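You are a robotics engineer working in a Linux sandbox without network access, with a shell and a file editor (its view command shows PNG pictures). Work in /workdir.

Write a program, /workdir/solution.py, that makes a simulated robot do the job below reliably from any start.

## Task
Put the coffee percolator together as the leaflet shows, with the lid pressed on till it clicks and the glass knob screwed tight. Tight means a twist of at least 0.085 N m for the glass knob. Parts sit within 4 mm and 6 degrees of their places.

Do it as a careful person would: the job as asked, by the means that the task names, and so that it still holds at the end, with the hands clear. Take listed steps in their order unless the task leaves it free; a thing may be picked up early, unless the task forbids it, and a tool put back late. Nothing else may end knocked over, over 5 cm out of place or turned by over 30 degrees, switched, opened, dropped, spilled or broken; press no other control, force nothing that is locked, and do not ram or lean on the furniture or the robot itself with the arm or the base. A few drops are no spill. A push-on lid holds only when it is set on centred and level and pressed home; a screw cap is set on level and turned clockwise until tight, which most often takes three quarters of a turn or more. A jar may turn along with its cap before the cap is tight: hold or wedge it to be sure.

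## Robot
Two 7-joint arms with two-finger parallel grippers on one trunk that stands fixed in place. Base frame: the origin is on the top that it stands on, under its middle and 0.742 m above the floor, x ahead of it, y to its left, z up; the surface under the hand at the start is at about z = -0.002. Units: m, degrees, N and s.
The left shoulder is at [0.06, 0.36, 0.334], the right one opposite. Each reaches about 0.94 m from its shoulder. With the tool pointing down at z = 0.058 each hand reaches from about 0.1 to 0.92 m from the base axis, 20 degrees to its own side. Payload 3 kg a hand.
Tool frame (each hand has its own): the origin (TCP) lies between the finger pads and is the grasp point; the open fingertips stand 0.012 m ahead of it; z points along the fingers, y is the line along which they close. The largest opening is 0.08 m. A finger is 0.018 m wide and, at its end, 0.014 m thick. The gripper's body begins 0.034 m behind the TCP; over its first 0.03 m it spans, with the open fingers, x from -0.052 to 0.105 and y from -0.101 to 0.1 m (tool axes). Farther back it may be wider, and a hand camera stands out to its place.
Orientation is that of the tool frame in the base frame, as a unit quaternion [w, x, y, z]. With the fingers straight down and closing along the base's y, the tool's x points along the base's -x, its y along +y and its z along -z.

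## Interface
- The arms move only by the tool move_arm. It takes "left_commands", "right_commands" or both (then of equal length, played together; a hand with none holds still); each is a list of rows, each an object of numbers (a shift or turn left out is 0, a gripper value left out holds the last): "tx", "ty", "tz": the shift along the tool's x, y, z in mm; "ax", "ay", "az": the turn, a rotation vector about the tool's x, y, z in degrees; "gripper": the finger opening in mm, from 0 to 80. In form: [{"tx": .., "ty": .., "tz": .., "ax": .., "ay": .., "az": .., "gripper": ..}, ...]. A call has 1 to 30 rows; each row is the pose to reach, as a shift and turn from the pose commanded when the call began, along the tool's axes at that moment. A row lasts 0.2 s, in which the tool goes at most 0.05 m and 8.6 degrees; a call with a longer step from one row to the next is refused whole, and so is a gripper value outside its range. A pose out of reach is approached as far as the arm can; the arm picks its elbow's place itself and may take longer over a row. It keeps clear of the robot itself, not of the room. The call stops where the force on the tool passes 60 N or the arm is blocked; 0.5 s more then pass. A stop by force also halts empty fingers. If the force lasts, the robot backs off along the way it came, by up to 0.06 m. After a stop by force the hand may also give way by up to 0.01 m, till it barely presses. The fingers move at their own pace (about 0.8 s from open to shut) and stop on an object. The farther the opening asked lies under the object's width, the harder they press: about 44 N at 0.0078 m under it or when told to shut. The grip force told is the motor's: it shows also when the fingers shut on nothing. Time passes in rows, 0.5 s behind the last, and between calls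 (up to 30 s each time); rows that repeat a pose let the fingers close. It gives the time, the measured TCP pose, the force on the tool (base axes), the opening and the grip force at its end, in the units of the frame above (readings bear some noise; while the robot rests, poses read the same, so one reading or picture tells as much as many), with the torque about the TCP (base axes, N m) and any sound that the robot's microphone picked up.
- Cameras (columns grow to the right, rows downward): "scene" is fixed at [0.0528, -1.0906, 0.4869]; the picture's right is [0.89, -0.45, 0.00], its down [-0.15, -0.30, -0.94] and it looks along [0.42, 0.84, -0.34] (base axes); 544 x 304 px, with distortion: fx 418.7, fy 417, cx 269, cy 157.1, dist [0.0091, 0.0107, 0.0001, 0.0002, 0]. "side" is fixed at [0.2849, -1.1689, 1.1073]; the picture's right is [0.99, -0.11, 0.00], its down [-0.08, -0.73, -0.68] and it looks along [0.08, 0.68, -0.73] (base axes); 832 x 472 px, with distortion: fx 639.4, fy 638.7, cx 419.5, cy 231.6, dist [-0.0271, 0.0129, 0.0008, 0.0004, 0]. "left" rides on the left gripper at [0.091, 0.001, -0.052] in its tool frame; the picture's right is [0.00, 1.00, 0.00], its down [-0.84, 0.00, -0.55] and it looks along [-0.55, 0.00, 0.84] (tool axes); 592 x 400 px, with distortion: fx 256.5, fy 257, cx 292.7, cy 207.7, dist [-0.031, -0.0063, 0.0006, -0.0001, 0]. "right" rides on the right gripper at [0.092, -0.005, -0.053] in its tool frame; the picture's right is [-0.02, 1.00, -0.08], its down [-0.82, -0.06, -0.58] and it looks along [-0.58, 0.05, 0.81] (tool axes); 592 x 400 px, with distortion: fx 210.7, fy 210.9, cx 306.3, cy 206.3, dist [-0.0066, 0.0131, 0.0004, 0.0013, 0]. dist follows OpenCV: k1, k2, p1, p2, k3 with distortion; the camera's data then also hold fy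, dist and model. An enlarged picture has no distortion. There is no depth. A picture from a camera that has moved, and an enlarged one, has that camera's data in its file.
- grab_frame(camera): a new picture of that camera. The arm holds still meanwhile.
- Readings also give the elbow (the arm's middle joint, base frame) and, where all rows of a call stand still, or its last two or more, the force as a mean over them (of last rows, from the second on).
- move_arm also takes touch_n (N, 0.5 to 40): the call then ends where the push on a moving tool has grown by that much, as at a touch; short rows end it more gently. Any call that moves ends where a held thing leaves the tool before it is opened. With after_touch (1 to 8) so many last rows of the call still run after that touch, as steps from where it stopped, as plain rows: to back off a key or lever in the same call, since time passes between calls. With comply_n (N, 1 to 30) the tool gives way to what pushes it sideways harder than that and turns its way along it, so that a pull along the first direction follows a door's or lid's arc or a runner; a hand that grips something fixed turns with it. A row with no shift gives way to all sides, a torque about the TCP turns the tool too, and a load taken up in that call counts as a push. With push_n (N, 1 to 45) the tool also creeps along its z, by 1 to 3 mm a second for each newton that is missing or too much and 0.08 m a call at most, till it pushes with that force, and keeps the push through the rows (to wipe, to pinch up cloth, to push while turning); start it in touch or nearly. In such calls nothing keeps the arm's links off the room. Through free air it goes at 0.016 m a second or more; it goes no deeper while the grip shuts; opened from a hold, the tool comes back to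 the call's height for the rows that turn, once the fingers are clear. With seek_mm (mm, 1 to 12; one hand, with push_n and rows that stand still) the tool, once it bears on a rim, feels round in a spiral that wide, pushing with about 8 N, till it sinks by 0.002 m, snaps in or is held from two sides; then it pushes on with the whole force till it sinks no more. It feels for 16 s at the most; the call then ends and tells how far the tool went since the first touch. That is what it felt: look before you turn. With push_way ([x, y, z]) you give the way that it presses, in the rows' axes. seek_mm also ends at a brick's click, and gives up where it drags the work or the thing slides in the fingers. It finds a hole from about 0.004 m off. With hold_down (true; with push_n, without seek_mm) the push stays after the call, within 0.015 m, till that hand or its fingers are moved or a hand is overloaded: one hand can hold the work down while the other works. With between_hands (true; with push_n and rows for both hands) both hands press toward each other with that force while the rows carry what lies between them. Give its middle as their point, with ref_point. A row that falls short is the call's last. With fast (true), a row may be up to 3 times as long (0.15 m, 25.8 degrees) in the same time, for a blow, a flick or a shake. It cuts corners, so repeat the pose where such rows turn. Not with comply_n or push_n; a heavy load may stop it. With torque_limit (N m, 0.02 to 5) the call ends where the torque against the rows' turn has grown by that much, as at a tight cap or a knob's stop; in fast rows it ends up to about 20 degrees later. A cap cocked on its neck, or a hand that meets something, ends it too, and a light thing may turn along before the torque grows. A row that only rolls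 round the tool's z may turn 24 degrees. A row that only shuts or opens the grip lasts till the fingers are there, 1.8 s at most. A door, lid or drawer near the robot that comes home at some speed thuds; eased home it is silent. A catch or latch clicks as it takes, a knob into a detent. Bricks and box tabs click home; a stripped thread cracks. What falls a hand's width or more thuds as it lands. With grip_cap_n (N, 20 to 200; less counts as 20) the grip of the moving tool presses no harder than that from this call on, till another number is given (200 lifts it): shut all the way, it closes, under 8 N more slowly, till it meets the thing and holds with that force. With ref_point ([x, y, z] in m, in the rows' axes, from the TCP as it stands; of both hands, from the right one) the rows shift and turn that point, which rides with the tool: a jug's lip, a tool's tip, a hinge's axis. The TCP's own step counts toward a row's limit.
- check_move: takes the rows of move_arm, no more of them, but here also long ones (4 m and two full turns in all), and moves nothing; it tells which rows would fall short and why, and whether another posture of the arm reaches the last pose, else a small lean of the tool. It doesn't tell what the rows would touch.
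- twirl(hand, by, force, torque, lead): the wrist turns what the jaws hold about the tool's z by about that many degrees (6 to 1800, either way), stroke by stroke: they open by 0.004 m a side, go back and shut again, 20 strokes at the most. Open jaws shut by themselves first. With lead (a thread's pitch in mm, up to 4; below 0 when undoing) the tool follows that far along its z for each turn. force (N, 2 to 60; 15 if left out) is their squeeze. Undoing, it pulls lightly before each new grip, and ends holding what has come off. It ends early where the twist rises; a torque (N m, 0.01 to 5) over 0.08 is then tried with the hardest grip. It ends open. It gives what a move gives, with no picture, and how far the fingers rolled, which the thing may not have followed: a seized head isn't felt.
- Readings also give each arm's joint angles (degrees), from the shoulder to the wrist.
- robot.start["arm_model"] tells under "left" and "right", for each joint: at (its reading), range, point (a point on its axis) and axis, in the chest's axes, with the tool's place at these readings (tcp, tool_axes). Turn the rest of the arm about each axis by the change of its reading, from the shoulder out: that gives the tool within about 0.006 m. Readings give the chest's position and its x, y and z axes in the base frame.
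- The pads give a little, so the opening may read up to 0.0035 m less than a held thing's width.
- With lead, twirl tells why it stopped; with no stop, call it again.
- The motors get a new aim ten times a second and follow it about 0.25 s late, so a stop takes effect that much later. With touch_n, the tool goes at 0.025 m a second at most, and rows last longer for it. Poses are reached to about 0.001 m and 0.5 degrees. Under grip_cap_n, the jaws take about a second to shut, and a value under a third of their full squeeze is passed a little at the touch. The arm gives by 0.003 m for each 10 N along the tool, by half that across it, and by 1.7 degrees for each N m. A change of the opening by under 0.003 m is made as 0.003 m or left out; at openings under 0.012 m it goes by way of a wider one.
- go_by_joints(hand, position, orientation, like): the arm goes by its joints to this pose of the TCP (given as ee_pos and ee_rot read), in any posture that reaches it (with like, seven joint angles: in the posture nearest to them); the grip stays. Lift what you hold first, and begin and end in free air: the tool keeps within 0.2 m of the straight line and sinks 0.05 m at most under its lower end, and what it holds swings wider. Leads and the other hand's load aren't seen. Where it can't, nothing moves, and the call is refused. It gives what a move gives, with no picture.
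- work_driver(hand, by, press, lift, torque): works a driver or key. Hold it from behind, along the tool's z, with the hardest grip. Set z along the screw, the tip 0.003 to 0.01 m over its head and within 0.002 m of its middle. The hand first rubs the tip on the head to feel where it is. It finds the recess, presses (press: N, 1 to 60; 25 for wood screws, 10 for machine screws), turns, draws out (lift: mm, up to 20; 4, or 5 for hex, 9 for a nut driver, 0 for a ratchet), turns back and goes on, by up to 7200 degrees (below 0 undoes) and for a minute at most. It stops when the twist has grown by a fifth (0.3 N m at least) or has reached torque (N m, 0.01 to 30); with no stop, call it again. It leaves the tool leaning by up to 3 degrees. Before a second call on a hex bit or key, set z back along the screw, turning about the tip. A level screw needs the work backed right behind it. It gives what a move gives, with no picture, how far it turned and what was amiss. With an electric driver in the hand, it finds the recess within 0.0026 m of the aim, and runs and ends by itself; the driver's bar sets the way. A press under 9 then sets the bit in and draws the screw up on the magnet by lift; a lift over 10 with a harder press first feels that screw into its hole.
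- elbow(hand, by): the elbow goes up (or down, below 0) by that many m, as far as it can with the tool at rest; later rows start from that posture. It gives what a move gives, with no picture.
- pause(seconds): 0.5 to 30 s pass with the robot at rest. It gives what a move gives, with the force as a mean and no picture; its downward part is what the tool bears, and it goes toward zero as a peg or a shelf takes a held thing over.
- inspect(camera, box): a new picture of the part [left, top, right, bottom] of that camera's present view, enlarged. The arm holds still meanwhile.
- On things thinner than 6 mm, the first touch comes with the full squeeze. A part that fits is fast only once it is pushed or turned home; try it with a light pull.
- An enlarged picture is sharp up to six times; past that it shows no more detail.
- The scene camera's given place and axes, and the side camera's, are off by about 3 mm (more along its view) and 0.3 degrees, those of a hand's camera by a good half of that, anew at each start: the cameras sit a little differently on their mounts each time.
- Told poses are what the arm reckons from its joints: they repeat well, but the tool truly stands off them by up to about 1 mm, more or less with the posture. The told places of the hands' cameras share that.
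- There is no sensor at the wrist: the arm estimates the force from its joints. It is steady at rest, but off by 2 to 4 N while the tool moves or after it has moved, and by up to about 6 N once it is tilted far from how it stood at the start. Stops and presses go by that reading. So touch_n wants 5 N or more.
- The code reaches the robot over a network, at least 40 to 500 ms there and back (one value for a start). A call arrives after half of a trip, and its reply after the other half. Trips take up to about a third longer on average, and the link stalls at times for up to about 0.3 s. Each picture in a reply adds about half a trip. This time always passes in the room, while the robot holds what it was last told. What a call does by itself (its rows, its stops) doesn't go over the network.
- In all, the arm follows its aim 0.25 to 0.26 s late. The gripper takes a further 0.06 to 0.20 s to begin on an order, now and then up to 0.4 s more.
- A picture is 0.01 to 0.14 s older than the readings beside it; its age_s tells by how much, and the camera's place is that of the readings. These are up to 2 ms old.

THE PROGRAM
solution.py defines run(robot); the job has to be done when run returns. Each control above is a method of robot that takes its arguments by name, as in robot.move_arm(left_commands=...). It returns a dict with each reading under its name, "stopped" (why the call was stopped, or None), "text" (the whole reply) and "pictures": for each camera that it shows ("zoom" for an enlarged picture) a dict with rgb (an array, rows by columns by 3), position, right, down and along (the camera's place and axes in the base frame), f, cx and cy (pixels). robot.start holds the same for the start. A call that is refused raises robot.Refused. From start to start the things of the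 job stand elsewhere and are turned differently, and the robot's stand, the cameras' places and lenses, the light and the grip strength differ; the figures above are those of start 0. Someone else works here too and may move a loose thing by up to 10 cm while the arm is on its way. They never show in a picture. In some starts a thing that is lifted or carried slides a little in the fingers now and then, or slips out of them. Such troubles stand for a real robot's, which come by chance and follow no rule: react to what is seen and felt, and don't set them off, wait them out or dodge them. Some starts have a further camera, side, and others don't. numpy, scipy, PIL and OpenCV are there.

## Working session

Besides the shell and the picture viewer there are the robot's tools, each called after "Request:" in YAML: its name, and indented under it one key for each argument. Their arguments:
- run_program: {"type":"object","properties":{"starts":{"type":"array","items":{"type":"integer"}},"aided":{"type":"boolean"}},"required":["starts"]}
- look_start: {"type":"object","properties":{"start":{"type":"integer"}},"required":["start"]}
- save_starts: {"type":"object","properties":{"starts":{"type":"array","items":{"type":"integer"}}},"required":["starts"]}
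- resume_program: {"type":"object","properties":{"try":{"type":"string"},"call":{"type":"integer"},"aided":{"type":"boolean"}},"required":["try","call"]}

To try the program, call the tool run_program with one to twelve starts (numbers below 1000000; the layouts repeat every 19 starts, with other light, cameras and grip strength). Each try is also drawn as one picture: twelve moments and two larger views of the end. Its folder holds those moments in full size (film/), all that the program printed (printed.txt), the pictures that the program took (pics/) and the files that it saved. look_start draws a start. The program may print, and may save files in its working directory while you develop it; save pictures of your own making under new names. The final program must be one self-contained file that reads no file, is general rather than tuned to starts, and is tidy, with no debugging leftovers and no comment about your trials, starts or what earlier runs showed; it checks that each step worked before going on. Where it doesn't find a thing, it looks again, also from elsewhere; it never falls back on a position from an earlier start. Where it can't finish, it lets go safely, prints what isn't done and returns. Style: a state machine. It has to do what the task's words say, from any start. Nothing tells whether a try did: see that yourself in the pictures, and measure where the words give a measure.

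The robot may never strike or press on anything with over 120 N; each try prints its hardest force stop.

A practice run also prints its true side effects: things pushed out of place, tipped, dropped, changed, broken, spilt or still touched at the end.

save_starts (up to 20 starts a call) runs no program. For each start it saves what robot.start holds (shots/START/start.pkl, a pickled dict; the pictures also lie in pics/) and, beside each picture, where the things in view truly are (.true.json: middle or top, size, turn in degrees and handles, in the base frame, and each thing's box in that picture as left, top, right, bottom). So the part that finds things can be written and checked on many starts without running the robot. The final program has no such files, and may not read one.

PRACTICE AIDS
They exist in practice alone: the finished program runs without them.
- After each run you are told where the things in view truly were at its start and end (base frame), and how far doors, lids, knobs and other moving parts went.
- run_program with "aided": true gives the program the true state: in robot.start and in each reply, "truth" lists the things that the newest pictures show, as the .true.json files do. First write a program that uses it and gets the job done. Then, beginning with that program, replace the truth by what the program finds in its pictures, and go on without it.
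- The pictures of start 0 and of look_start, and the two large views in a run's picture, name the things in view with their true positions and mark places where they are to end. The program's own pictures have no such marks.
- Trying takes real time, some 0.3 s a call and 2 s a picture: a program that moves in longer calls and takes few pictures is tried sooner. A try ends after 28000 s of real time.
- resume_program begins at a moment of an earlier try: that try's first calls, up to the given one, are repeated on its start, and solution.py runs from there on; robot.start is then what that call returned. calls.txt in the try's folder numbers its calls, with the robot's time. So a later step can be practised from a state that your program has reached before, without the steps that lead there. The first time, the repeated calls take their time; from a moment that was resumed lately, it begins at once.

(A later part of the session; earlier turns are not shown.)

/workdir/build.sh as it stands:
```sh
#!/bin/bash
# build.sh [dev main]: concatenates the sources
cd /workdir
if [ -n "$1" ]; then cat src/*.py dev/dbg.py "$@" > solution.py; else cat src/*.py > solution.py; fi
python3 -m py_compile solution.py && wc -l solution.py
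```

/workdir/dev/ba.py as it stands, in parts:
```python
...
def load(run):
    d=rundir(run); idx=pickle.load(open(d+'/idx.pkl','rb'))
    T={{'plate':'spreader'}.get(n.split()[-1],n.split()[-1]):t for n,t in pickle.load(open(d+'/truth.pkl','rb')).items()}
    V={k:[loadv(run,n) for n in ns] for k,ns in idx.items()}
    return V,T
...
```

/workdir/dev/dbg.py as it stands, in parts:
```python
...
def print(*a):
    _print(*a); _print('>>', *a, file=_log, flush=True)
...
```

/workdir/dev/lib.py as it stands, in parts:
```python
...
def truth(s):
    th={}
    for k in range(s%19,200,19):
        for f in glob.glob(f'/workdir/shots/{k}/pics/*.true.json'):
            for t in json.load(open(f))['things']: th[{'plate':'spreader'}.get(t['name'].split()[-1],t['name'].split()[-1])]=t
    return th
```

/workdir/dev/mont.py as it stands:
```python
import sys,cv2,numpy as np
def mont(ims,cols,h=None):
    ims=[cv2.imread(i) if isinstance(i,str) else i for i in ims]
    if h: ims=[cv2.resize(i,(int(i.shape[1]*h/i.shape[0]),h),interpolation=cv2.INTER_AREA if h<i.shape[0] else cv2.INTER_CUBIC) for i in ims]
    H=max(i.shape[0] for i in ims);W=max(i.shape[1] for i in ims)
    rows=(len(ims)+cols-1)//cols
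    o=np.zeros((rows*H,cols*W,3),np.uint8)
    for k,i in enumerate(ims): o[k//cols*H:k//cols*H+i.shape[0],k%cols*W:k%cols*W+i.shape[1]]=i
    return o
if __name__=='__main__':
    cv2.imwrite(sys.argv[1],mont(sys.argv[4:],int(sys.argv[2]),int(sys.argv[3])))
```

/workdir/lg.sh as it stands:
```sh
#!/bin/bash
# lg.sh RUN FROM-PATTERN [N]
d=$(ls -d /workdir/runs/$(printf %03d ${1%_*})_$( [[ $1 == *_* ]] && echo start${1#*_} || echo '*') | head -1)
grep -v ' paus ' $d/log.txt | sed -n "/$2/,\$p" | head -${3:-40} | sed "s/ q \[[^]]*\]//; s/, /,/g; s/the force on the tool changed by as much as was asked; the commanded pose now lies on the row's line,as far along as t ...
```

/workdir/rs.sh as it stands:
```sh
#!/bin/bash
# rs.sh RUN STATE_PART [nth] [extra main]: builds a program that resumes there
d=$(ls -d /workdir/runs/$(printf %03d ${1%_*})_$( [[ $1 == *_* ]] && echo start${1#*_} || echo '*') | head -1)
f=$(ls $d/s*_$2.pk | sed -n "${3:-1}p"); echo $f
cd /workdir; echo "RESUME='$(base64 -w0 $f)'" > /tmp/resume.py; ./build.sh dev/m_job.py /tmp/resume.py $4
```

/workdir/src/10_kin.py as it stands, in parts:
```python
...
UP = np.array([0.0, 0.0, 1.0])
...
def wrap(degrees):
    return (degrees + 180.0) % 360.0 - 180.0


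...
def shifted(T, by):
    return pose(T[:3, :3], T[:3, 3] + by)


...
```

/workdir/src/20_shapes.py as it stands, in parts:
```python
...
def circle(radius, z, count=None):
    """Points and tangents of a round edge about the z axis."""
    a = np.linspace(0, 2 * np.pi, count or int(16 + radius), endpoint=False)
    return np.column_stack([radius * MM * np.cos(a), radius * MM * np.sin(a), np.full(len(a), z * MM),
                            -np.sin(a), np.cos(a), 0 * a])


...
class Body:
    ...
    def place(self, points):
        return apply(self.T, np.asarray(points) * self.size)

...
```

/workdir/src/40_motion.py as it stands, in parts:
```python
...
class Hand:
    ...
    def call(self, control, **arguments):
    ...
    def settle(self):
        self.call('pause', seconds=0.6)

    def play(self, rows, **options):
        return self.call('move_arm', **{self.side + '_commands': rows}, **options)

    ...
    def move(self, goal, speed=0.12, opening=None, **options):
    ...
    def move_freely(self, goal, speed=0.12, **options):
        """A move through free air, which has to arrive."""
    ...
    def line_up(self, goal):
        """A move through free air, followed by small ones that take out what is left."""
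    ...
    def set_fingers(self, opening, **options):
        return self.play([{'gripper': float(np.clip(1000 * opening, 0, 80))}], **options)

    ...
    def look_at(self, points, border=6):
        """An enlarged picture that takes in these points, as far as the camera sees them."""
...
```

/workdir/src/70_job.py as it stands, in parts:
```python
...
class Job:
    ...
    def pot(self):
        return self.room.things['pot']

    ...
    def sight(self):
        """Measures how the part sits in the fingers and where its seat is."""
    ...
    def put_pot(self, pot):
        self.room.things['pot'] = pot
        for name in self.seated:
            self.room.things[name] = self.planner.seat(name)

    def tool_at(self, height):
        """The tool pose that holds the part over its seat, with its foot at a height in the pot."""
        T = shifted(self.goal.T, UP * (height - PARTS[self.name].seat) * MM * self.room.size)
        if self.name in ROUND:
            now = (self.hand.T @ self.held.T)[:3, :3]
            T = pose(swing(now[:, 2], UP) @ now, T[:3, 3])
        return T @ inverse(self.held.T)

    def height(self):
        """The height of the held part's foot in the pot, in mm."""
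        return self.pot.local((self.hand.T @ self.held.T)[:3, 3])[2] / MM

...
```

```bash
cd /workdir && ls runs; ls runs/015_start3 | grep -v '^v\|^f0' | tr '\n' ' '; ./lg.sh 15_3 "== approach knob" 70; cat dev/lib.py dev/f.py
```

```text
002_start0
003_start0
004_start0
005_start1
005_start6
006_start1
006_start6
007_start0
008_start0
009_start15
009_start17
009_start3
009_start5
010_start3
011_start12
011_start15
011_start17
011_start5
011_start9
012_start5
013_start5
014_start3
014_start5
015_start3
015_start5
calls.txt film film.png log.txt pics printed.txt s000_begin_None.pk s002_survey_None.pk s030_measure_pot_None.pk s036_approach_stem.pk s036_choose_None.pk s036_find_parts_None.pk s040_take_stem.pk s045_carry_stem.pk s048_sight_stem.pk s050_insert_stem.pk s054_let_go_stem.pk s056_verify_stem.pk s060_approach_spring.pk s060_choose_stem.pk s064_take_spring.pk s069_carry_spring.pk s072_sight_spring.pk s075_insert_spring.pk s080_let_go_spring.pk s082_verify_spring.pk s086_approach_basket.pk s086_choose_spring.pk s092_take_basket.pk s093_recover_basket.pk s095_seek_basket.pk s098_approach_basket.pk s101_take_basket.pk s106_carry_basket.pk s109_sight_basket.pk s112_insert_basket.pk s120_let_go_basket.pk s122_verify_basket.pk s126_approach_spreader.pk s126_choose_basket.pk s131_take_spreader.pk s136_carry_spreader.pk s139_sight_spreader.pk s142_insert_spreader.pk s147_let_go_spreader.pk s149_verify_spreader.pk s153_approach_lid.pk s153_choose_spreader.pk s156_take_lid.pk s161_carry_lid.pk s165_sight_lid.pk s167_insert_lid.pk s172_let_go_lid.pk s175_verify_lid.pk s179_approach_knob.pk s179_choose_lid.pk s182_take_knob.pk s187_carry_knob.pk s190_sight_knob.pk s192_insert_knob.pk s199_let_go_knob.pk s201_verify_knob.pk s205_approach_handle.pk s205_choose_knob.pk s208_take_handle.pk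 s213_carry_handle.pk s216_sight_handle.pk s219_insert_handle.pk s225_let_go_handle.pk s227_verify_handle.pk s231_choose_handle.pk s231_finish_None.pk solution.py == approach knob call 179
180 move l t 238.7 [0.2471,-0.0782,0.2893] F [-1.7,0.4,-0.3] Mz -0.18 op 0.0575 0.0 
181 go_b l t 240.9 [0.3024,-0.208,0.0799] F [-1.4,-0.9,1.1] Mz -0.06 op 0.0575 0.1 dq2.8 
== take knob call 182
 fit take knob v51 ag 0.92 at [ 303.5 -207.2 -2.6] d [-0.1 -0.1 -0.4] tilt 0.0 yaw 2.1 
184 move l t 243.4 [0.3038,-0.207,0.0544] F [-3.0,-0.9,3.1] Mz -0.13 op 0.0575 0.1 
185 move l t 245.6 [0.3036,-0.2068,0.0193] F [-0.3,-0.1,2.6] Mz -0.04 op 0.0575 0.1 {'touch_n': 10} 
186 move l t 247.4 [0.3036,-0.2068,0.0194] F [-0.3,-0.1,2.7] Mz -0.05 op 0.0343 26.1 {'grip_cap_n': 30} 
187 move l t 249.0 [0.3031,-0.2067,0.0896] F [-0.2,-0.2,-0.1] Mz -0.29 op 0.0343 25.7 
== carry knob call 187
188 go_b l t 250.2 [0.3038,-0.2065,0.2201] F [-1.1,-1.7,-1.6] Mz -0.21 op 0.0343 26.3 dq1.6 
189 go_b l t 251.9 [0.2346,-0.0778,0.2012] F [0.5,-2.7,0.4] Mz -0.4 op 0.0343 26.8 dq7.7 
== sight knob call 190
 fit sight knob v52 ag 0.95 at [234.8 -78.1 179.6] d [-0.3 0. 0.4] tilt 1.6 yaw 33.4 
 fit see_pot lid v53 ag 0.94 at [278.2 -87.1 129.9] d [-0.5 0.5 0.1] tilt 0.0 yaw -101.7 
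== insert knob call 192
193 move l t 254.7 [0.2807,-0.0894,0.1943] F [-0.5,-2.2,0.2] Mz -0.1 op 0.0343 26.4 
194 move l t 255.5 [0.2794,-0.0891,0.1946] F [-0.7,-2.1,0.5] Mz -0.14 op 0.0343 25.8 
195 move l t 256.3 [0.279,-0.0902,0.1942] F [-0.6,-1.9,0.4] Mz -0.13 op 0.0343 26.3 
196 move l t 257.1 [0.2807,-0.0896,0.1949] F [-0.6,-0.5,1.5] Mz -0.13 op 0.0343 26.5 
197 move l t 258.1 [0.2802,-0.09,0.189] F [-1.6,-0.2,2.1] Mz -0.06 op 0.0343 26.3 {'touch_n': 6} 
198 move l t 260.1 [0.2808,-0.0905,0.1853] F [-0.4,-0.2,1.5] Mz -0.12 op 0.0343 26.5 {'touch_n': 6} ["stopped in row 6 (left hand): TOUCH"]
>> knob height 166.8347605330132 release 158
199 twir l t 323.5 [0.28,-0.088,0.1849] F [-0.2,-0.9,2.2] Mz -0.23 op 0.0534 0.0 {'by': 900,'torque': 0.12,'lead': 3} ['fingers rolled: 900.0','strokes: 5']
>> knob height 166.43039950379043 release 158
== let_go knob call 199
200 move l t 324.5 [0.28,-0.088,0.1848] F [-0.2,-0.9,2.2] Mz -0.21 op 0.0473 0.1 
201 move l t 326.1 [0.2786,-0.0872,0.2549] F [1.3,-1.5,3.0] Mz -0.07 op 0.0473 0.1 
== verify knob call 201
202 go_b l t 327.6 [0.2514,-0.084,0.2893] F [0.1,-0.6,0.2] Mz -0.23 op 0.0473 0.1 dq1.1 
 fit see_pot lid v54 ag 0.99 at [280.5 -89. 129.5] d [-0.2 -0.1 -0.3] tilt 0.0 yaw -101.1 
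 fit verify knob v55 ag 0.84 at [281.4 -88.7 154.9] d [0.9 0.3 0.3] tilt 6.2 yaw -101.0 
>> knob verify 0.84 [-0.4988 0.795 0.3181] 6.150843700332499
== choose knob call 205
== approach handle call 205
206 move l t 330.3 [0.2517,-0.084,0.2892] F [0.0,-0.5,0.3] Mz -0.23 op 0.0413 0.1 
207 go_b l t 332.7 [0.512,-0.0977,0.1511] F [-2.8,-2.0,0.6] Mz -0.1 op 0.0413 0.0 dq1.4 
== take handle call 208
 fit take handle v56 ag 0.94 at [518.7 -96.7 -3.1] d [0.3 0.1 0.3] tilt 0.0 yaw -2.3 
210 move l t 335.1 [0.5058,-0.0957,0.1266] F [-1.1,0.4,1.2] Mz -0.16 op 0.0413 0.1 
211 move l t 337.1 [0.4966,-0.0961,0.0935] F [-1.6,-0.3,2.8] Mz -0.11 op 0.0413 0.2 {'touch_n': 10} 
212 move l t 338.9 [0.4965,-0.0961,0.0934] F [-1.6,-0.2,2.9] Mz -0.1 op 0.018 28.7 {'grip_cap_n': 30} 
213 move l t 340.5 [0.4963,-0.0956,0.1634] F [-1.9,-1.8,-0.5] Mz -0.3 op 0.018 29.2 
== carry handle call 213
214 go_b l t 342.7 [0.232,-0.155,0.3002] F [-0.6,-2.8,0.8] Mz -0.07 op 0.018 28.5 dq1.2 
215 go_b l t 343.9 [0.2319,-0.1551,0.1938] F [-0.6,-2.3,2.0] Mz -0.13 op 0.018 29.2 dq0.9 
== sight handle call 216
 fit sight handle v57 ag 1.00 at [ 227.3 -176.8 97.4] d [0.2 0.6 0.5] tilt 0.7 yaw -101.1 
 fit see_pot lid v58 ag 0.97 at [280.8 -88.3 129.7] d [-0.1 -0.3 0.2] tilt 0.0 yaw -101.1 
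 fit sight pot v59 ag 1.00 at [280.6 -88.6 -3.2] d [ 0.1 -0.1 0.2] tilt 0.0 yaw -101.2 
== insert handle call 219
220 move l t 347.1 [0.2666,-0.1605,0.1863] F [-2.3,-0.2,0.0] Mz -0.07 op 0.018 29.3 
221 move l t 349.1 [0.2664,-0.1605,0.154] F [-0.4,-0.9,0.8] Mz -0.07 op 0.018 29.1 {'touch_n': 6} 
222 move l t 350.9 [0.2667,-0.1606,0.146] F [0.6,-1.6,-0.1] Mz -0.08 op 0.018 29.9 {'touch_n': 6} 
223 move l t 352.5 [0.2666,-0.1605,0.1233] F [-0.4,-1.7,-0.7] Mz -0.08 op 0.018 29.1 {'touch_n': 6} 
224 move l t 353.8 [0.2666,-0.161,0.1226] F [-0.7,-1.3,0.6] Mz -0.11 op 0.018 29.5 {'touch_n': 6} ["stopped in row 4 (left hand): TOUCH"]
>> handle height 29.950234680517315 release 27.5
225 move l t 356.4 [0.2667,-0.161,0.1225] F [-1.7,-3.4,8.9] Mz -0.08 op 0.018 28.8 {'push_n': 10} 
>> handle height 29.878212316027962 release 27.5
== let_go handle call 225
226 move l t 357.8 [0.2666,-0.1609,0.1224] F [-0.1,-1.7,0.4] Mz -0.1 op 0.0299 0.1 
227 move l t 359.5 [0.2631,-0.1768,0.1875] F [-0.4,-1.5,-0.4] Mz -0.03 op 0.0299 0.0 
== verify handle call 227
228 go_b l t 361.6 [0.2516,-0.0823,0.2902] F [-1.3,-2.2,1.3] Mz 0.05 op 0.0299 0.0 dq0.7 
 fit see_pot lid v60 ag 0.99 at [280.8 -88.8 129.7] d [-0.1 0.4 -0.3] tilt 0.0 yaw -101.2 
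 fit verify handle v61 ag 0.94 at [ 266. -181.8 30. ] d [3.9 1.4 6. ] tilt 2.4 yaw -101.2 
>> handle verify 0.94 [-2.1185 3.5489 5.9458] 2.4125194140573263
== choose handle call 231
== finish None call 231
232 go_b l t 365.6 [0.5008,0.2514,0.4548] F [-1.2,-0.2,1.0] Mz -0.11 op 0.0299 0.0 dq0.4 
import glob,pickle,sys,json,time,re
sys.path.insert(0,'/workdir/dev')
from mont import mont
exec(compile(''.join(open(f).read() for f in sorted(glob.glob('/workdir/src/*.py'))),'/workdir/solution.py','exec'))
np.set_printoptions(precision=4,suppress=True,linewidth=200)
def rundir(n):
    a=str(n).split('_'); return sorted(glob.glob(f'/workdir/runs/{int(a[0]):03d}_'+('start'+a[1] if len(a)>1 else '*')))[0]
class _H: pass
def loadv(run,n):
    d=pickle.load(open(f'{rundir(run)}/v{n:03d}.pkl','rb'))
    h=_H(); h.opening=d['opening']; h.mount=inverse(d['tool'])@d['T']; h.side=d['side']
    v=View(dict(rgb=cv2.imdecode(d['png'],1)[:,:,::-1].copy(),f=d['f'],cx=d['centre'][0],cy=d['centre'][1]),h,d['tool']); v.side=d['side']; v.told=d['told']; v.n=n
    return v
def bgr(v): return v.rgb[:,:,::-1].copy()
if __name__=='__main__':
    cv2.imwrite('/workdir/pics/a.png',mont([bgr(loadv(sys.argv[1],int(n))) for n in sys.argv[4:]],int(sys.argv[2]),int(sys.argv[3])))
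def draw(v,bodies,others=(),im=None):
    im=bgr(v) if im is None else im
    for b in bodies:
        P,px,n=v.edges_of(b,[o for o in others if o is not b])
        if not len(P): continue
        g=v.pixel_size(b.place(P)); off,pl=v.nearest_edges(px,n,max(2,0.5*MM/np.median(g)))
        ok=(pl>0.15)&(np.abs(off)<np.maximum(0.45*MM/g,1.3))
        for p,k in zip(px,ok): cv2.circle(im,tuple(np.round(p*8).astype(int)),12,(0,255,0) if k else (0,0,255),-1,cv2.LINE_AA,3)
    return im
def remount(v,m):
    v.T=v.tool@m; v.eye=v.T[:3,3]; return v
def truth(s):
    th={}
    for k in range(s%19,200,19):
        for f in glob.glob(f'/workdir/shots/{k}/pics/*.true.json'):
            for t in json.load(open(f))['things']: th[{'plate':'spreader'}.get(t['name'].split()[-1],t['name'].split()[-1])]=t
    return th
from lib import *
d=rundir(sys.argv[1]); ims=[]
for n in sys.argv[4:]:
    im=cv2.imread(f'{d}/f{int(n):03d}.jpg') if int(n)>0 and glob.glob(f'{d}/f{int(n):03d}.jpg') else bgr(loadv(sys.argv[1],abs(int(n))))
    ims.append(im)
cv2.imwrite('/workdir/pics/a.png',mont(ims,int(sys.argv[2]),int(sys.argv[3])))
```

```bash
cd /workdir/dev && python3 f.py 15_3 2 420 52 53 -54 -55; cat ../shots/3/pics/*scene*.true.json | python3 -c "
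import json,sys
d=json.load(sys.stdin)
for t in d['things']: print({k:v for k,v in t.items() if k!='box'})
print([k for k in d])"
```

```text
{'name': 'percolator pot', 'centre': [0.279, -0.068, 0.067], 'size': [0.16, 0.1, 0.14], 'yaw': -102.0, 'tilt': 0, 'foot_top_z': [-0.002, 0.137]}
{'name': 'pump stem', 'centre': [0.35, 0.415, 0.07], 'size': [0.056, 0.056, 0.146], 'yaw': 77.0, 'tilt': 0, 'foot_top_z': [-0.002, 0.143]}
{'name': 'brass spring', 'centre': [0.474, 0.103, 0.007], 'size': [0.014, 0.014, 0.018], 'yaw': 152.0, 'tilt': 0, 'foot_top_z': [-0.002, 0.016]}
{'name': 'coffee basket', 'centre': [0.201, 0.26, 0.024], 'size': [0.084, 0.084, 0.052], 'yaw': 87.0, 'tilt': 0, 'foot_top_z': [-0.002, 0.049]}
{'name': 'spreader plate', 'centre': [0.346, 0.118, 0.005], 'size': [0.084, 0.084, 0.015], 'yaw': 64.0, 'tilt': 0, 'foot_top_z': [-0.002, 0.013]}
{'name': 'pot handle', 'centre': [0.503, -0.096, 0.048], 'size': [0.053, 0.02, 0.101], 'yaw': -2.0, 'tilt': 0, 'foot_top_z': [-0.002, 0.099]}
{'name': 'pot lid', 'centre': [0.433, -0.263, 0.014], 'size': [0.104, 0.104, 0.033], 'yaw': -116.0, 'tilt': 0, 'foot_top_z': [-0.002, 0.031]}
{'name': 'glass knob', 'centre': [0.303, -0.207, 0.015], 'size': [0.036, 0.036, 0.034], 'yaw': 77.0, 'tilt': 0, 'foot_top_z': [-0.002, 0.031]}
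{'name': 'leaflet', 'centre': [0.667, -0.196, 0.121], 'size': [0.392, 0.18, 0.248], 'yaw': -91.0, 'tilt': 0, 'foot_top_z': [-0.002, 0.245]}
{'name': 'handle block', 'centre': [0.325, -0.331, 0.015], 'size': [0.07, 0.06, 0.034], 'yaw': -132.0, 'tilt': 0, 'foot_top_z': [-0.002, 0.032]}
['time_s', 'things']
```

View /workdir/pics/a.png

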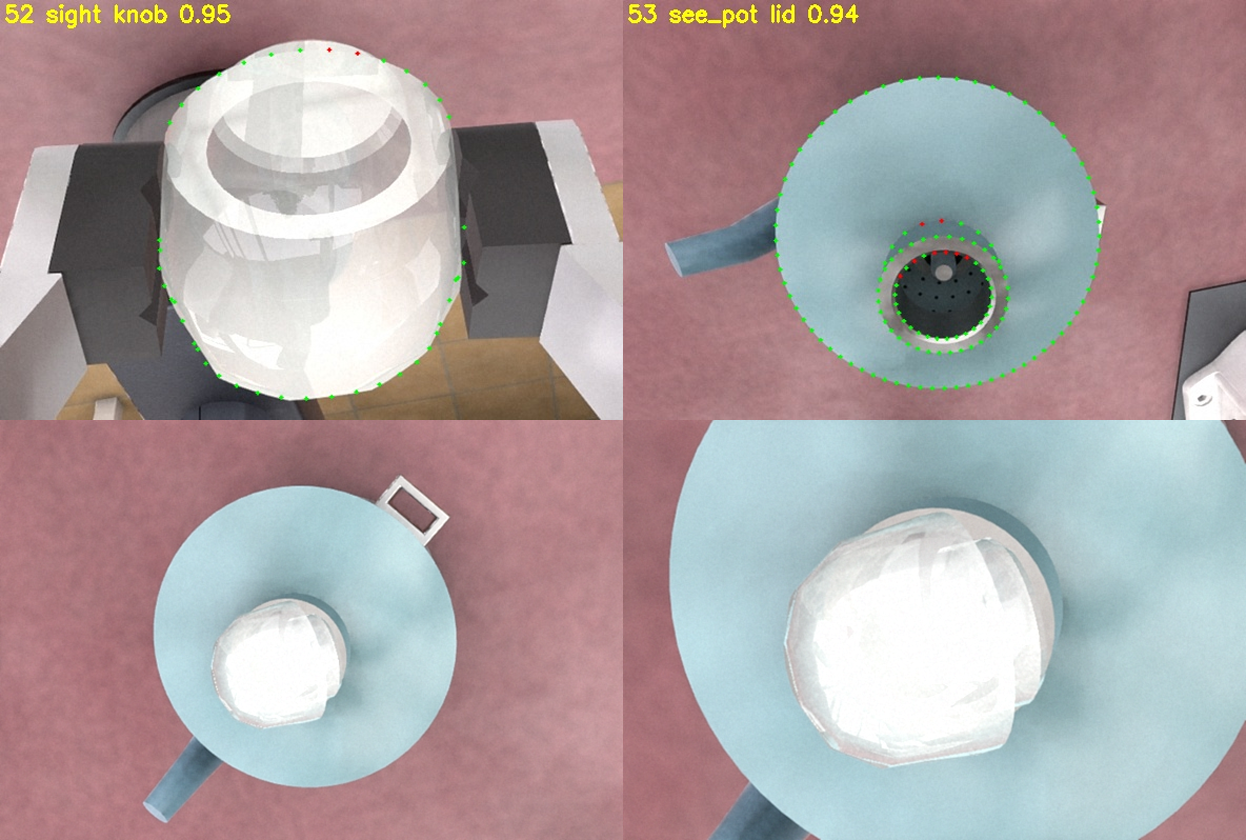

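```bash
cd /workdir && cat > dev/x_knob.py <<'E'
def experiment(job, robot):
    hand = job.hand
    job.put_pot(job.pot)
    job.sight()
    hand.line_up(job.tool_at(176))
    for h, v in ((170, .02), (156, .008)):
        r = hand.move(job.tool_at(h), v, touch_n=6)
        print('height', job.height(), r['stopped'], hand.force, hand.torque, hand.joints)
    hand.play([{}] * 5, push_n=8)
    print('height', job.height(), hand.force, hand.torque, hand.joints)
    print(hand.chain.low, hand.chain.high)
    for stroke in range(4):
        room = hand.chain.high[6] - 10 - hand.joints[6]
        print('room', room)
        for k in range(3):
            r = hand.play([{'az': 10 * (i + 1)} for i in range(5)], push_n=8, torque_limit=0.15)
            print('height %.1f' % job.height(), r['stopped'], hand.force, hand.torque, hand.joints[6], hand.T[:3, 3])
            if r['stopped']: break
        hand.settle(); print(hand.torque)
        hand.set_fingers(0.046); hand.settle(); print('open', hand.torque, hand.force, hand.T[:3, 3])
        hand.look_at(job.pot.place(circle(90, 140)[:, :3]))
        if r['stopped']: break
        hand.play([{'az': -15 * (i + 1)} for i in range(10)])
        hand.set_fingers(0, grip_cap_n=30)
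    hand.move_freely(shifted(hand.T, 0.07 * UP))
    hand.look_at(job.pot.place(circle(90, 140)[:, :3]))
E
./rs.sh 15_3 sight_knob 1 dev/x_knob.py; sed -n 186,194p runs/015_start3/calls.txt | cut -c1-150
```

```text
/workdir/runs/015_start3/s190_sight_knob.pk
1568 solution.py
186 247.4 s move_arm
187 249.0 s move_arm
188 250.2 s go_by_joints
189 251.9 s go_by_joints
190 253.1 s pause
191 253.2 s inspect
192 253.4 s inspect
193 254.7 s move_arm
194 255.5 s move_arm
```

Request:
resume_program:
  try: "015_start3"
  call: 190
  aided: true

```text
start 3: the program ran to its end; ended at 268 s after 14 calls; force stops 0; side effects: none; picture: runs/016_start3/film.png
truly, at the start (base frame, m): percolator pot middle [0.279, -0.068, 0.067], turned -102.0 degrees; pump stem middle [0.35, 0.415, 0.07], turned 77.0 degrees; brass spring middle [0.474, 0.103, 0.007], turned 152.0 degrees; coffee basket middle [0.201, 0.26, 0.024], turned 87.0 degrees; spreader plate middle [0.346, 0.118, 0.005], turned 64.0 degrees; pot handle middle [0.503, -0.096, 0.048], turned -2.0 degrees; pot lid middle [0.433, -0.263, 0.014], turned -116.0 degrees; glass knob middle [0.303, -0.207, 0.015], turned 77.0 degrees; leaflet middle [0.667, -0.196, 0.121], turned -91.0 degrees; handle block middle [0.325, -0.331, 0.015], turned -132.0 degrees
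truly, at the end (base frame, m): percolator pot middle [0.281, -0.072, 0.067], turned -101.0 degrees; pump stem middle [0.279, -0.088, 0.074], turned -38.0 degrees; brass spring middle [0.263, -0.069, 0.013], turned -78.0 degrees; coffee basket middle [0.279, -0.088, 0.091], turned 58.0 degrees; spreader plate middle [0.278, -0.088, 0.115], turned 37.0 degrees; pot handle middle [0.503, -0.096, 0.048], turned -2.0 degrees; pot lid middle [0.278, -0.088, 0.147], turned -111.0 degrees; glass knob middle [0.278, -0.088, 0.177], turned 26.0 degrees; handle block middle [0.325, -0.331, 0.015], turned -132.0 degrees; leaflet middle [0.667, -0.196, 0.121], turned -91.0 degrees
height 169.6774613633938 None [ 0.6 -0.9  1.4] [ 0.18  0.09 -0.09] [  50.3    3.6   13.8  138.4   -3.2   36.9 -124.7]
height 163.9848750101683 stopped in row 7 (left hand): the force on the tool changed by as much as was asked; the commanded pose now lies on the row's line, as far along as the tool got [ 0.1 -0.2  2.2] [ 0.1  -0.01 -0.1 ] [  50.3    4.5   13.9  138.2   -3.7   36.3 -124.3]
height 163.9848750101683 [-0.9  1.5  6.8] [ 0.15 -0.01 -0.09] [  50.2    4.5   13.9  138.2   -3.7   36.2 -124.2]
[-164.  -99. -164.    6. -164.  -33. -209.] [164.  99. 164. 174. 164. 179. 119.]
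room 233.2
height 163.4 None [-2.4  0.3  7.8] [-0.11  0.03 -0.32] -174.9 [ 0.2782 -0.0871  0.182 ]
height 162.7 stopped in row 5 (left hand): the torque grew by the amount asked; the commanded pose is now the measured one [-1.7 -2.1  2.2] [ 0.16 -0.31 -0.16] -205.4 [ 0.2781 -0.0872  0.1813]
[ 0.14 -0.31 -0.14]
open [ 0.11 -0.18 -0.17] [-1.6 -1.7  1.7] [ 0.2781 -0.0872  0.1813]
```

```bash
cd /workdir && cat > dev/x_knob.py <<'E'
def experiment(job, robot):
    hand = job.hand
    job.put_pot(job.pot)
    job.sight()
    hand.line_up(job.tool_at(176))
    for h, v in ((170, .02), (156, .008)):
        r = hand.move(job.tool_at(h), v, touch_n=6)
    hand.play([{}] * 5, push_n=8)
    print('height', job.height(), hand.force, hand.torque, hand.joints)
    for stroke in range(6):
        r = hand.call('twirl', hand=hand.side, by=120, torque=0.12, lead=3)
        print('height %.1f' % job.height(), r['t'], r['stopped'], hand.force, hand.torque, hand.joints[6], hand.T[:3, 3], [l for l in r['text'].split('\n') if not l.startswith(('left_', 'right_', 'chest', 't:'))], [k for k in r if not k.startswith(('left', 'right'))] if not stroke else '')
        hand.look_at(job.pot.place(circle(90, 140)[:, :3]))
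        print({k: (v['centre'], v['yaw'], v['tilt']) for k, v in robot.truth.items() if k in ('glass knob', 'pot lid', 'percolator pot')})
    hand.move_freely(shifted(hand.T, 0.07 * UP))
    hand.look_at(job.pot.place(circle(90, 140)[:, :3]))
E
./rs.sh 15_3 sight_knob 1 dev/x_knob.py
```

```text
/workdir/runs/015_start3/s190_sight_knob.pk
1558 solution.py
```

Request:
resume_program:
  try: "015_start3"
  call: 190
  aided: true

```text
start 3: the program ran to its end; ended at 369 s after 23 calls; force stops 0; side effects: none; picture: runs/017_start3/film.png
truly, at the start (base frame, m): percolator pot middle [0.279, -0.068, 0.067], turned -102.0 degrees; pump stem middle [0.35, 0.415, 0.07], turned 77.0 degrees; brass spring middle [0.474, 0.103, 0.007], turned 152.0 degrees; coffee basket middle [0.201, 0.26, 0.024], turned 87.0 degrees; spreader plate middle [0.346, 0.118, 0.005], turned 64.0 degrees; pot handle middle [0.503, -0.096, 0.048], turned -2.0 degrees; pot lid middle [0.433, -0.263, 0.014], turned -116.0 degrees; glass knob middle [0.303, -0.207, 0.015], turned 77.0 degrees; leaflet middle [0.667, -0.196, 0.121], turned -91.0 degrees; handle block middle [0.325, -0.331, 0.015], turned -132.0 degrees
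truly, at the end (base frame, m): percolator pot middle [0.294, -0.094, 0.067], turned 156.0 degrees; pump stem middle [0.278, -0.088, 0.074], turned -141.0 degrees; spreader plate middle [0.278, -0.087, 0.115], turned -66.0 degrees; pot handle middle [0.503, -0.096, 0.048], turned -2.0 degrees; pot lid middle [0.279, -0.088, 0.147], turned 146.0 degrees; glass knob middle [0.279, -0.088, 0.173], turned 106.0 degrees; handle block middle [0.325, -0.331, 0.015], turned -132.0 degrees; leaflet middle [0.667, -0.196, 0.121], turned -91.0 degrees
height 163.77642428552173 [-0.6  0.5  6.2] [ 0.28 -0.04 -0.21] [  50.2    4.5   13.9  138.3   -3.5   36.4 -124. ]
height 162.7 277.3 None [-0.4 -1.3  0.3] [ 0.21 -0.12 -0.14] -123.4 [ 0.2775 -0.0868  0.1813] ['fingers rolled: 120.0', 'strokes: 2'] ['stopped', 'text', 't', 'chest position', 'chest axes', 'fingers rolled', 'strokes', 'truth', 'pictures']
{'percolator pot': ([0.282, -0.071, 0.067], -101.0, 0), 'pot lid': ([0.278, -0.087, 0.147], -112.0, 0), 'glass knob': ([0.278, -0.087, 0.177], -12.0, 0)}
height 162.0 294.3 None [-1.6 -1.7  0.3] [ 0.14 -0.25  0.07] -122.9 [ 0.2778 -0.0873  0.1806] ['fingers rolled: 120.0', 'strokes: 2'] 
{'percolator pot': ([0.281, -0.072, 0.067], -102.0, 0), 'pot lid': ([0.278, -0.088, 0.147], -112.0, 0), 'glass knob': ([0.278, -0.088, 0.176], -132.0, 0)}
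height 161.5 311.8 None [ 0.3 -1.1  0.7] [ 0.25 -0.15 -0.18] -123.1 [ 0.2777 -0.0873  0.1801] ['fingers rolled: 120.0', 'strokes: 2'] 
{'percolator pot': ([0.281, -0.072, 0.067], -102.0, 0), 'pot lid': ([0.278, -0.088, 0.147], -112.0, 0), 'glass knob': ([0.278, -0.088, 0.175], 107.0, 0)}
height 160.9 330.5 None [-2.   1.6  0.3] [-0.24 -0.24 -0.19] -117.9 [ 0.28   -0.0872  0.1795] ['fingers rolled: 120.0', 'strokes: 3'] 
{'percolator pot': ([0.282, -0.072, 0.067], -101.0, 0), 'pot lid': ([0.278, -0.088, 0.147], -111.0, 0), 'glass knob': ([0.278, -0.088, 0.174], -13.0, 0)}
height 160.9 348.1 None [ 0.  -1.4  0.4] [ 0.21 -0.04 -0.16] -119.4 [ 0.2792 -0.0859  0.1795] ['fingers rolled: 120.0', 'strokes: 3'] 
{'percolator pot': ([0.282, -0.071, 0.067], -101.0, 0), 'pot lid': ([0.279, -0.087, 0.147], -111.0, 0), 'glass knob': ([0.279, -0.087, 0.173], -134.0, 0)}
height 161.3 367.0 None [-0.6 -0.9  1.3] [ 0.08  0.01 -0.12] -118.7 [ 0.2788 -0.0869  0.1799] ['fingers rolled: 120.0', 'strokes: 3'] 
{'percolator pot': ([0.294, -0.094, 0.067], 156.0, 0), 'pot lid': ([0.279, -0.088, 0.147], 146.0, 0), 'glass knob': ([0.279, -0.088, 0.173], 106.0, 0)}
```

```bash
cd /workdir && tail -18 runs/017_start3/calls.txt; cat > dev/x_knob.py <<'E'
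def experiment(job, robot):
    hand = job.hand
    hand.settle()
    def tell(tag):
        hand.look_at(job.pot.place(circle(90, 140)[:, :3]))
        print(tag, 'z %.1f' % (hand.T[2, 3] * 1000), hand.force, hand.torque, hand.joints[6], [v['yaw'] for k, v in sorted(robot.truth.items()) if k in ('glass knob', 'pot lid', 'percolator pot')])
    hand.play([{'az': -20 * (i + 1)} for i in range(8)])
    hand.set_fingers(0, grip_cap_n=30)
    hand.play([{}] * 5, push_n=12)
    tell('start')
    for k in range(10):
        r = hand.play([{'az': 2 * (i + 1)} for i in range(3)] + [{'az': 6}] * 2, push_n=12)
        tell(k)
    hand.set_fingers(0.046); tell('open')
    hand.move_freely(shifted(hand.T, 0.07 * UP))
    tell('up')
E
./rs.sh 15_3 sight_knob 1 dev/x_knob.py
```

```text
196 257.1 s move_arm
197 258.1 s move_arm
198 260.1 s move_arm
199 261.7 s move_arm
200 277.3 s twirl
201 277.4 s inspect
202 294.3 s twirl
203 294.4 s inspect
204 311.8 s twirl
205 311.9 s inspect
206 330.5 s twirl
207 330.6 s inspect
208 348.1 s twirl
209 348.1 s inspect
210 367.0 s twirl
211 367.1 s inspect
212 368.4 s move_arm
213 368.4 s inspect
/workdir/runs/015_start3/s190_sight_knob.pk
1558 solution.py
```

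Request:
resume_program:
  try: "017_start3"
  call: 209
  aided: true

```text
start 3: the program ran to its end; ended at 377 s after 30 calls; force stops 0; side effects: none; picture: runs/018_start3/film.png
truly, at the start (base frame, m): percolator pot middle [0.279, -0.068, 0.067], turned -102.0 degrees; pump stem middle [0.35, 0.415, 0.07], turned 77.0 degrees; brass spring middle [0.474, 0.103, 0.007], turned 152.0 degrees; coffee basket middle [0.201, 0.26, 0.024], turned 87.0 degrees; spreader plate middle [0.346, 0.118, 0.005], turned 64.0 degrees; pot handle middle [0.503, -0.096, 0.048], turned -2.0 degrees; pot lid middle [0.433, -0.263, 0.014], turned -116.0 degrees; glass knob middle [0.303, -0.207, 0.015], turned 77.0 degrees; leaflet middle [0.667, -0.196, 0.121], turned -91.0 degrees; handle block middle [0.325, -0.331, 0.015], turned -132.0 degrees
truly, at the end (base frame, m): percolator pot middle [0.293, -0.079, 0.067], turned -144.0 degrees; pump stem middle [0.28, -0.09, 0.074], turned -81.0 degrees; spreader plate middle [0.279, -0.089, 0.115], turned -7.0 degrees; pot handle middle [0.503, -0.096, 0.048], turned -2.0 degrees; pot lid middle [0.28, -0.089, 0.147], turned -154.0 degrees; glass knob middle [0.28, -0.089, 0.173], turned 166.0 degrees; handle block middle [0.325, -0.331, 0.015], turned -132.0 degrees; leaflet middle [0.667, -0.196, 0.121], turned -91.0 degrees
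start z 179.2 [-2.2  2.6 11.3] [ 0.11 -0.06 -0.07] 38.4 [-134.0, -101.0, -111.0]
0 z 179.1 [ 0.6 -0.9 10.7] [ 0.18  0.   -0.01] 32.2 [-140.0, -102.0, -112.0]
1 z 179.0 [ 0.9  1.4 14. ] [0.03 0.1  0.03] 25.8 [-146.0, -102.0, -112.0]
2 z 178.9 [-0.7  0.  13.5] [-0.02  0.2   0.14] 20.1 [-152.0, -103.0, -113.0]
3 z 178.9 [-1.2 -2.8 13.4] [0.04 0.19 0.21] 13.8 [-158.0, -109.0, -119.0]
4 z 178.8 [-0.3 -3.1 12.8] [0.08 0.2  0.11] 8.3 [-164.0, -115.0, -125.0]
5 z 178.8 [-0.9 -4.9 11.1] [0.11 0.23 0.12] 2.3 [-170.0, -120.0, -131.0]
6 z 178.7 [-1.8  0.9 14. ] [0.05 0.33 0.04] -3.4 [-176.0, -126.0, -137.0]
7 z 178.6 [-0.8 -0.4 11.9] [-0.13  0.18  0.06] -9.2 [178.0, -132.0, -143.0]
8 z 178.5 [-1.4 -2.3 12.7] [-0.08  0.33 -0.1 ] -15.6 [172.0, -139.0, -149.0]
9 z 178.5 [-1.3 -1.  13.2] [-0.1   0.43  0.02] -21.2 [166.0, -144.0, -154.0]
open z 178.4 [0.  0.  1.2] [-0.02  0.04 -0.21] -21.3 [166.0, -144.0, -154.0]
up z 248.4 [-1.1 -0.6 -1. ] [ 0.09 -0.12 -0.26] -30.7 [166.0, -144.0, -154.0]
```

```bash
cd /workdir && cat > dev/x_knob.py <<'E'
def experiment(job, robot):
    hand = job.hand
    hand.settle()
    def tell(tag):
        hand.look_at(job.pot.place(circle(90, 140)[:, :3]))
        print(tag, 'z %.1f' % (hand.T[2, 3] * 1000), hand.force[2], hand.torque[2], hand.joints[6], [v['yaw'] for k, v in sorted(robot.truth.items()) if k in ('glass knob', 'pot lid', 'percolator pot')])
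    hand.play([{'az': -20 * (i + 1)} for i in range(10)])
    for push, lim in ((15, 0.15), (15, 0.15), (25, 0.15), (40, 0.15)):
        hand.set_fingers(0, grip_cap_n=200)
        hand.play([{}] * 5, push_n=push)
        tell('start')
        r = hand.play([{'az': 5 * (i + 1)} for i in range(8)], push_n=push, torque_limit=lim)
        tell(str(r['stopped'])[:16])
        r = hand.play([{'az': 2}, {'az': 4}, {'az': 4}], push_n=push)
        tell([l for l in r['text'].split('\n') if 'heard' in l])
        hand.set_fingers(0.042); tell('open')
        hand.move(shifted(hand.T, UP * (0.1795 - hand.T[2, 3])));hand.move(shifted(hand.T, UP * (0.1795 - hand.T[2, 3])))
    hand.move_freely(shifted(hand.T, 0.07 * UP))
    tell('up')
E
./rs.sh 15_3 sight_knob 1 dev/x_knob.py
```

```text
/workdir/runs/015_start3/s190_sight_knob.pk
1561 solution.py
```

Request:
resume_program:
  try: "017_start3"
  call: 209
  aided: true

```text
start 3: the program ran to its end; ended at 391 s after 48 calls; force stops 0; side effects: none; picture: runs/019_start3/film.png
truly, at the start (base frame, m): percolator pot middle [0.279, -0.068, 0.067], turned -102.0 degrees; pump stem middle [0.35, 0.415, 0.07], turned 77.0 degrees; brass spring middle [0.474, 0.103, 0.007], turned 152.0 degrees; coffee basket middle [0.201, 0.26, 0.024], turned 87.0 degrees; spreader plate middle [0.346, 0.118, 0.005], turned 64.0 degrees; pot handle middle [0.503, -0.096, 0.048], turned -2.0 degrees; pot lid middle [0.433, -0.263, 0.014], turned -116.0 degrees; glass knob middle [0.303, -0.207, 0.015], turned 77.0 degrees; leaflet middle [0.667, -0.196, 0.121], turned -91.0 degrees; handle block middle [0.325, -0.331, 0.015], turned -132.0 degrees
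truly, at the end (base frame, m): percolator pot middle [0.301, -0.092, 0.067], turned -121.0 degrees; pump stem middle [0.294, -0.107, 0.074], turned -58.0 degrees; spreader plate middle [0.292, -0.106, 0.115], turned 17.0 degrees; pot handle middle [0.503, -0.096, 0.048], turned -2.0 degrees; pot lid middle [0.293, -0.106, 0.147], turned -131.0 degrees; glass knob middle [0.293, -0.106, 0.173], turned -171.0 degrees; handle block middle [0.325, -0.331, 0.015], turned -132.0 degrees; leaflet middle [0.667, -0.196, 0.121], turned -91.0 degrees
start z 179.6 14.1 -0.16 77.5 [-134.0, -101.0, -111.0]
stopped in row 4 z 179.5 2.3 -0.07 64.9 [-147.0, -100.0, -110.0]
[] z 179.2 13.8 0.02 61.0 [-151.0, -101.0, -111.0]
open z 179.2 2.4 -0.07 60.8 [-151.0, -101.0, -112.0]
start z 179.4 13.3 -0.14 60.9 [-151.0, -101.0, -111.0]
stopped in row 3 z 179.2 2.5 -0.18 53.1 [-159.0, -109.0, -120.0]
[] z 179.2 14.6 0.01 49.5 [-162.0, -113.0, -123.0]
open z 179.2 1.3 -0.16 49.5 [-162.0, -113.0, -123.0]
start z 179.4 25.1 -0.2 49.5 [-162.0, -113.0, -123.0]
stopped in row 2 z 179.2 1.3 -0.29 47.3 [-165.0, -117.0, -127.0]
[] z 179.2 24.2 -0.13 44.0 [-168.0, -119.0, -129.0]
open z 179.2 -0.8 -0.29 44.0 [-168.0, -119.0, -129.0]
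start z 178.7 39.6 -0.15 44.0 [-168.0, -119.0, -129.0]
stopped in row 2 z 178.1 2.3 -0.17 43.0 [-167.0, -117.0, -128.0]
[] z 177.5 36.3 -0.13 40.4 [-171.0, -121.0, -131.0]
open z 177.5 2.2 -0.21 40.5 [-171.0, -121.0, -131.0]
up z 249.0 0.0 -0.14 29.8 [-171.0, -121.0, -131.0]
```

```bash
cd /workdir && tail -5 runs/018_start3/calls.txt; cat > dev/x_knob.py <<'E'
def experiment(job, robot):
    hand = job.hand
    hand.settle()
    def tell(tag):
        hand.look_at(job.pot.place(circle(90, 140)[:, :3]))
        y = [v['yaw'] for k, v in sorted(robot.truth.items()) if k in ('glass knob', 'pot lid', 'percolator pot')]
        print(tag, 'z %.1f' % (hand.T[2, 3] * 1000), hand.force[2], hand.torque[2], hand.joints[6], y, wrap(y[0] - y[2]))
    hand.set_fingers(0, grip_cap_n=200)
    tell('start')
    for push in (0, 0, 3, 6, 9, 12, 16, 20):
        o = dict(push_n=push) if push else {}
        r = hand.play([{}] * 3 + [{'az': -2 * (i + 1)} for i in range(5)], **o)
        tell(push)
    hand.set_fingers(0.042); tell('open')
    hand.move_freely(shifted(hand.T, 0.07 * UP))
E
./rs.sh 15_3 sight_knob 1 dev/x_knob.py
```

```text
235 374.4 s move_arm
236 374.5 s inspect
237 375.8 s move_arm
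238 376.6 s move_arm
239 376.7 s inspect
/workdir/runs/015_start3/s190_sight_knob.pk
1557 solution.py
```

Request:
resume_program:
  try: "018_start3"
  call: 236
  aided: true

```text
start 3: the program ran to its end; ended at 400 s after 23 calls; force stops 0; side effects: perc knob was turned back after it was tightened; picture: runs/020_start3/film.png
truly, at the start (base frame, m): percolator pot middle [0.279, -0.068, 0.067], turned -102.0 degrees; pump stem middle [0.35, 0.415, 0.07], turned 77.0 degrees; brass spring middle [0.474, 0.103, 0.007], turned 152.0 degrees; coffee basket middle [0.201, 0.26, 0.024], turned 87.0 degrees; spreader plate middle [0.346, 0.118, 0.005], turned 64.0 degrees; pot handle middle [0.503, -0.096, 0.048], turned -2.0 degrees; pot lid middle [0.433, -0.263, 0.014], turned -116.0 degrees; glass knob middle [0.303, -0.207, 0.015], turned 77.0 degrees; leaflet middle [0.667, -0.196, 0.121], turned -91.0 degrees; handle block middle [0.325, -0.331, 0.015], turned -132.0 degrees
truly, at the end (base frame, m): percolator pot middle [0.293, -0.078, 0.067], turned -143.0 degrees; spreader plate middle [0.279, -0.088, 0.115], turned -6.0 degrees; pot handle middle [0.503, -0.096, 0.048], turned -2.0 degrees; pot lid middle [0.28, -0.088, 0.147], turned -154.0 degrees; glass knob middle [0.28, -0.088, 0.173], turned -115.0 degrees; handle block middle [0.325, -0.331, 0.015], turned -132.0 degrees; leaflet middle [0.667, -0.196, 0.121], turned -91.0 degrees
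start z 178.2 0.9 -0.21 -21.2 [166.0, -144.0, -154.0] -40.0
0 z 178.2 12.8 -0.27 -10.9 [176.0, -144.0, -154.0] -30.0
0 z 178.3 13.8 -0.17 -0.8 [-175.0, -144.0, -154.0] -21.0
3 z 178.8 4.3 -0.1 9.4 [-164.0, -144.0, -155.0] -9.0
6 z 178.8 6.3 -0.21 19.8 [-154.0, -144.0, -155.0] 1.0
9 z 178.9 7.3 -0.16 29.3 [-145.0, -144.0, -155.0] 10.0
12 z 178.6 11.5 -0.14 39.5 [-135.0, -144.0, -155.0] 20.0
16 z 178.8 14.3 -0.08 49.7 [-125.0, -143.0, -154.0] 29.0
20 z 178.7 19.3 0.03 59.4 [-115.0, -143.0, -154.0] 39.0
open z 178.7 2.0 0.02 59.6 [-115.0, -143.0, -154.0] 39.0
```

Request:
resume_program:
  try: "017_start3"
  call: 211
  aided: true

```text
start 3: the program ran to its end; ended at 393 s after 23 calls; force stops 0; side effects: perc knob was turned back after it was tightened; picture: runs/021_start3/film.png
truly, at the start (base frame, m): percolator pot middle [0.279, -0.068, 0.067], turned -102.0 degrees; pump stem middle [0.35, 0.415, 0.07], turned 77.0 degrees; brass spring middle [0.474, 0.103, 0.007], turned 152.0 degrees; coffee basket middle [0.201, 0.26, 0.024], turned 87.0 degrees; spreader plate middle [0.346, 0.118, 0.005], turned 64.0 degrees; pot handle middle [0.503, -0.096, 0.048], turned -2.0 degrees; pot lid middle [0.433, -0.263, 0.014], turned -116.0 degrees; glass knob middle [0.303, -0.207, 0.015], turned 77.0 degrees; leaflet middle [0.667, -0.196, 0.121], turned -91.0 degrees; handle block middle [0.325, -0.331, 0.015], turned -132.0 degrees
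truly, at the end (base frame, m): percolator pot middle [0.295, -0.095, 0.067], turned 159.0 degrees; spreader plate middle [0.279, -0.088, 0.115], turned -64.0 degrees; pot handle middle [0.503, -0.096, 0.048], turned -2.0 degrees; pot lid middle [0.279, -0.089, 0.147], turned 148.0 degrees; glass knob middle [0.279, -0.089, 0.173], turned -173.0 degrees; handle block middle [0.325, -0.331, 0.015], turned -132.0 degrees; leaflet middle [0.667, -0.196, 0.121], turned -91.0 degrees
start z 179.7 1.3 -0.12 -118.8 [106.0, 156.0, 146.0] -40.0
0 z 179.8 -0.5 -0.12 -109.4 [116.0, 158.0, 148.0] -32.0
0 z 179.9 0.8 -0.17 -98.7 [127.0, 158.0, 148.0] -21.0
3 z 180.1 2.8 -0.19 -89.4 [137.0, 158.0, 148.0] -11.0
6 z 180.0 8.1 -0.2 -80.1 [147.0, 158.0, 148.0] -1.0
9 z 180.1 9.1 -0.21 -70.3 [157.0, 158.0, 148.0] 9.0
12 z 180.2 13.4 -0.23 -60.6 [167.0, 159.0, 148.0] 19.0
16 z 180.4 14.4 -0.39 -51.4 [177.0, 159.0, 148.0] 29.0
20 z 180.4 21.1 -0.26 -40.6 [-173.0, 159.0, 148.0] 39.0
open z 180.4 2.3 -0.2 -40.7 [-173.0, 159.0, 148.0] 39.0
```

```bash
cd /workdir && for r in 12_5 13_5 14_3 14_5 15_3 15_5; do echo $r; grep -E "fit (take|sight) spring" runs/0${r%_*}_start${r#*_}/log.txt | cut -c1-130; done; ./lg.sh 15_5 "== take spreader" 14
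```

```text
12_5
   fit take spring v26 ag 0.81 at [220.8 -93.5  -7. ] d [-0.3 -0.3 -0.1] tilt 0.0 yaw 0.1 
   fit sight spring v27 ag 0.87 at [408.2 -27.3 153.3] d [-1.  -0.2  0.5] tilt 1.4 yaw 135.4 
13_5
   fit take spring v26 ag 0.86 at [219.5 -95.5  -8.5] d [-0.3 -0.6 -0.6] tilt 0.0 yaw 1.1 
   fit sight spring v27 ag 0.97 at [354.6 -81.4 149.3] d [ 0.2 -0.6 -1. ] tilt 1.0 yaw 14.9 
14_3
   fit take spring v26 ag 0.93 at [474.9 103.8  -1.8] d [ 0.2  0.3 -0.1] tilt 0.0 yaw 1.1 
   fit sight spring v27 ag 0.96 at [321.9 -80.9 161.2] d [0.8 0.  0.1] tilt 3.7 yaw -26.5 
14_5
   fit take spring v26 ag 0.83 at [219.6 -95.2  -8.6] d [-0.7 -0.9 -0.8] tilt 0.0 yaw 0.9 
   fit sight spring v27 ag 0.92 at [353.3 -81.7 150.1] d [-0.5 -0.9 -0.7] tilt 2.4 yaw 15.3 
15_3
   fit take spring v26 ag 0.77 at [474.4 103.4  -3.1] d [ 2.3  1.1 -2.2] tilt 0.0 yaw 1.3 
   fit sight spring v27 ag 1.00 at [323.5 -80.3 160.5] d [ 3.   0.4 -1.3] tilt 1.2 yaw -26.4 
15_5
   fit take spring v26 ag 1.00 at [218.6 -96.7 -12.7] d [-1.1 -1.5 -2.6] tilt 0.0 yaw 1.5 
   fit sight spring v27 ag 1.00 at [354.3 -81.7 149.8] d [-0.  -1.8  0.7] tilt 0.9 yaw 15.4 
== take spreader call 117
 fit take spreader v38 ag 0.91 at [475. 248.1 -10.4] d [ 1.3 -1.6 -2.8] tilt 0.0 yaw 2.5 
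119 move l t 149.9 [0.4747,0.2485,0.0404] F [-0.2,1.4,0.8] Mz 0.37 op 0.0453 0.1 
120 move l t 151.8 [0.475,0.2487,0.0058] F [-1.3,0.8,1.6] Mz 0.26 op 0.0453 0.1 {'touch_n': 10} 
121 move l t 154.0 [0.4749,0.2488,0.0058] F [-1.6,1.0,1.6] Mz 0.26 op 0.0218 25.2 {'grip_cap_n': 30} 
122 move l t 155.6 [0.4742,0.2484,0.0758] F [-1.0,0.5,-0.9] Mz 0.15 op 0.0218 25.1 
== carry spreader call 122
123 go_b l t 157.1 [0.4744,0.248,0.2201] F [0.0,1.7,-1.0] Mz 0.01 op 0.0218 25.3 dq0.3 
124 go_b l t 159.1 [0.354,-0.0802,0.1667] F [-0.8,1.4,-0.1] Mz 0.09 op 0.0158 0.1 dq0.4 
== sight spreader call 125
 fit sight spreader v39 ag 0.17 at [354.2 -81.2 151.3] d [-0.1 -1.5 0.9] tilt 3.3 yaw -45.1 
 fit see_pot pot v40 ag 0.98 at [365.9 -37.1 -10.5] d [ 0.1 1.1 -0.1] tilt 0.0 yaw -75.0 
 fit sight basket v41 ag 0.26 at [366.1 -37.1 72.9] d [ 0.2 -0.1 -0.2] tilt 0.2 yaw -75.0 
== insert spreader call 128
```

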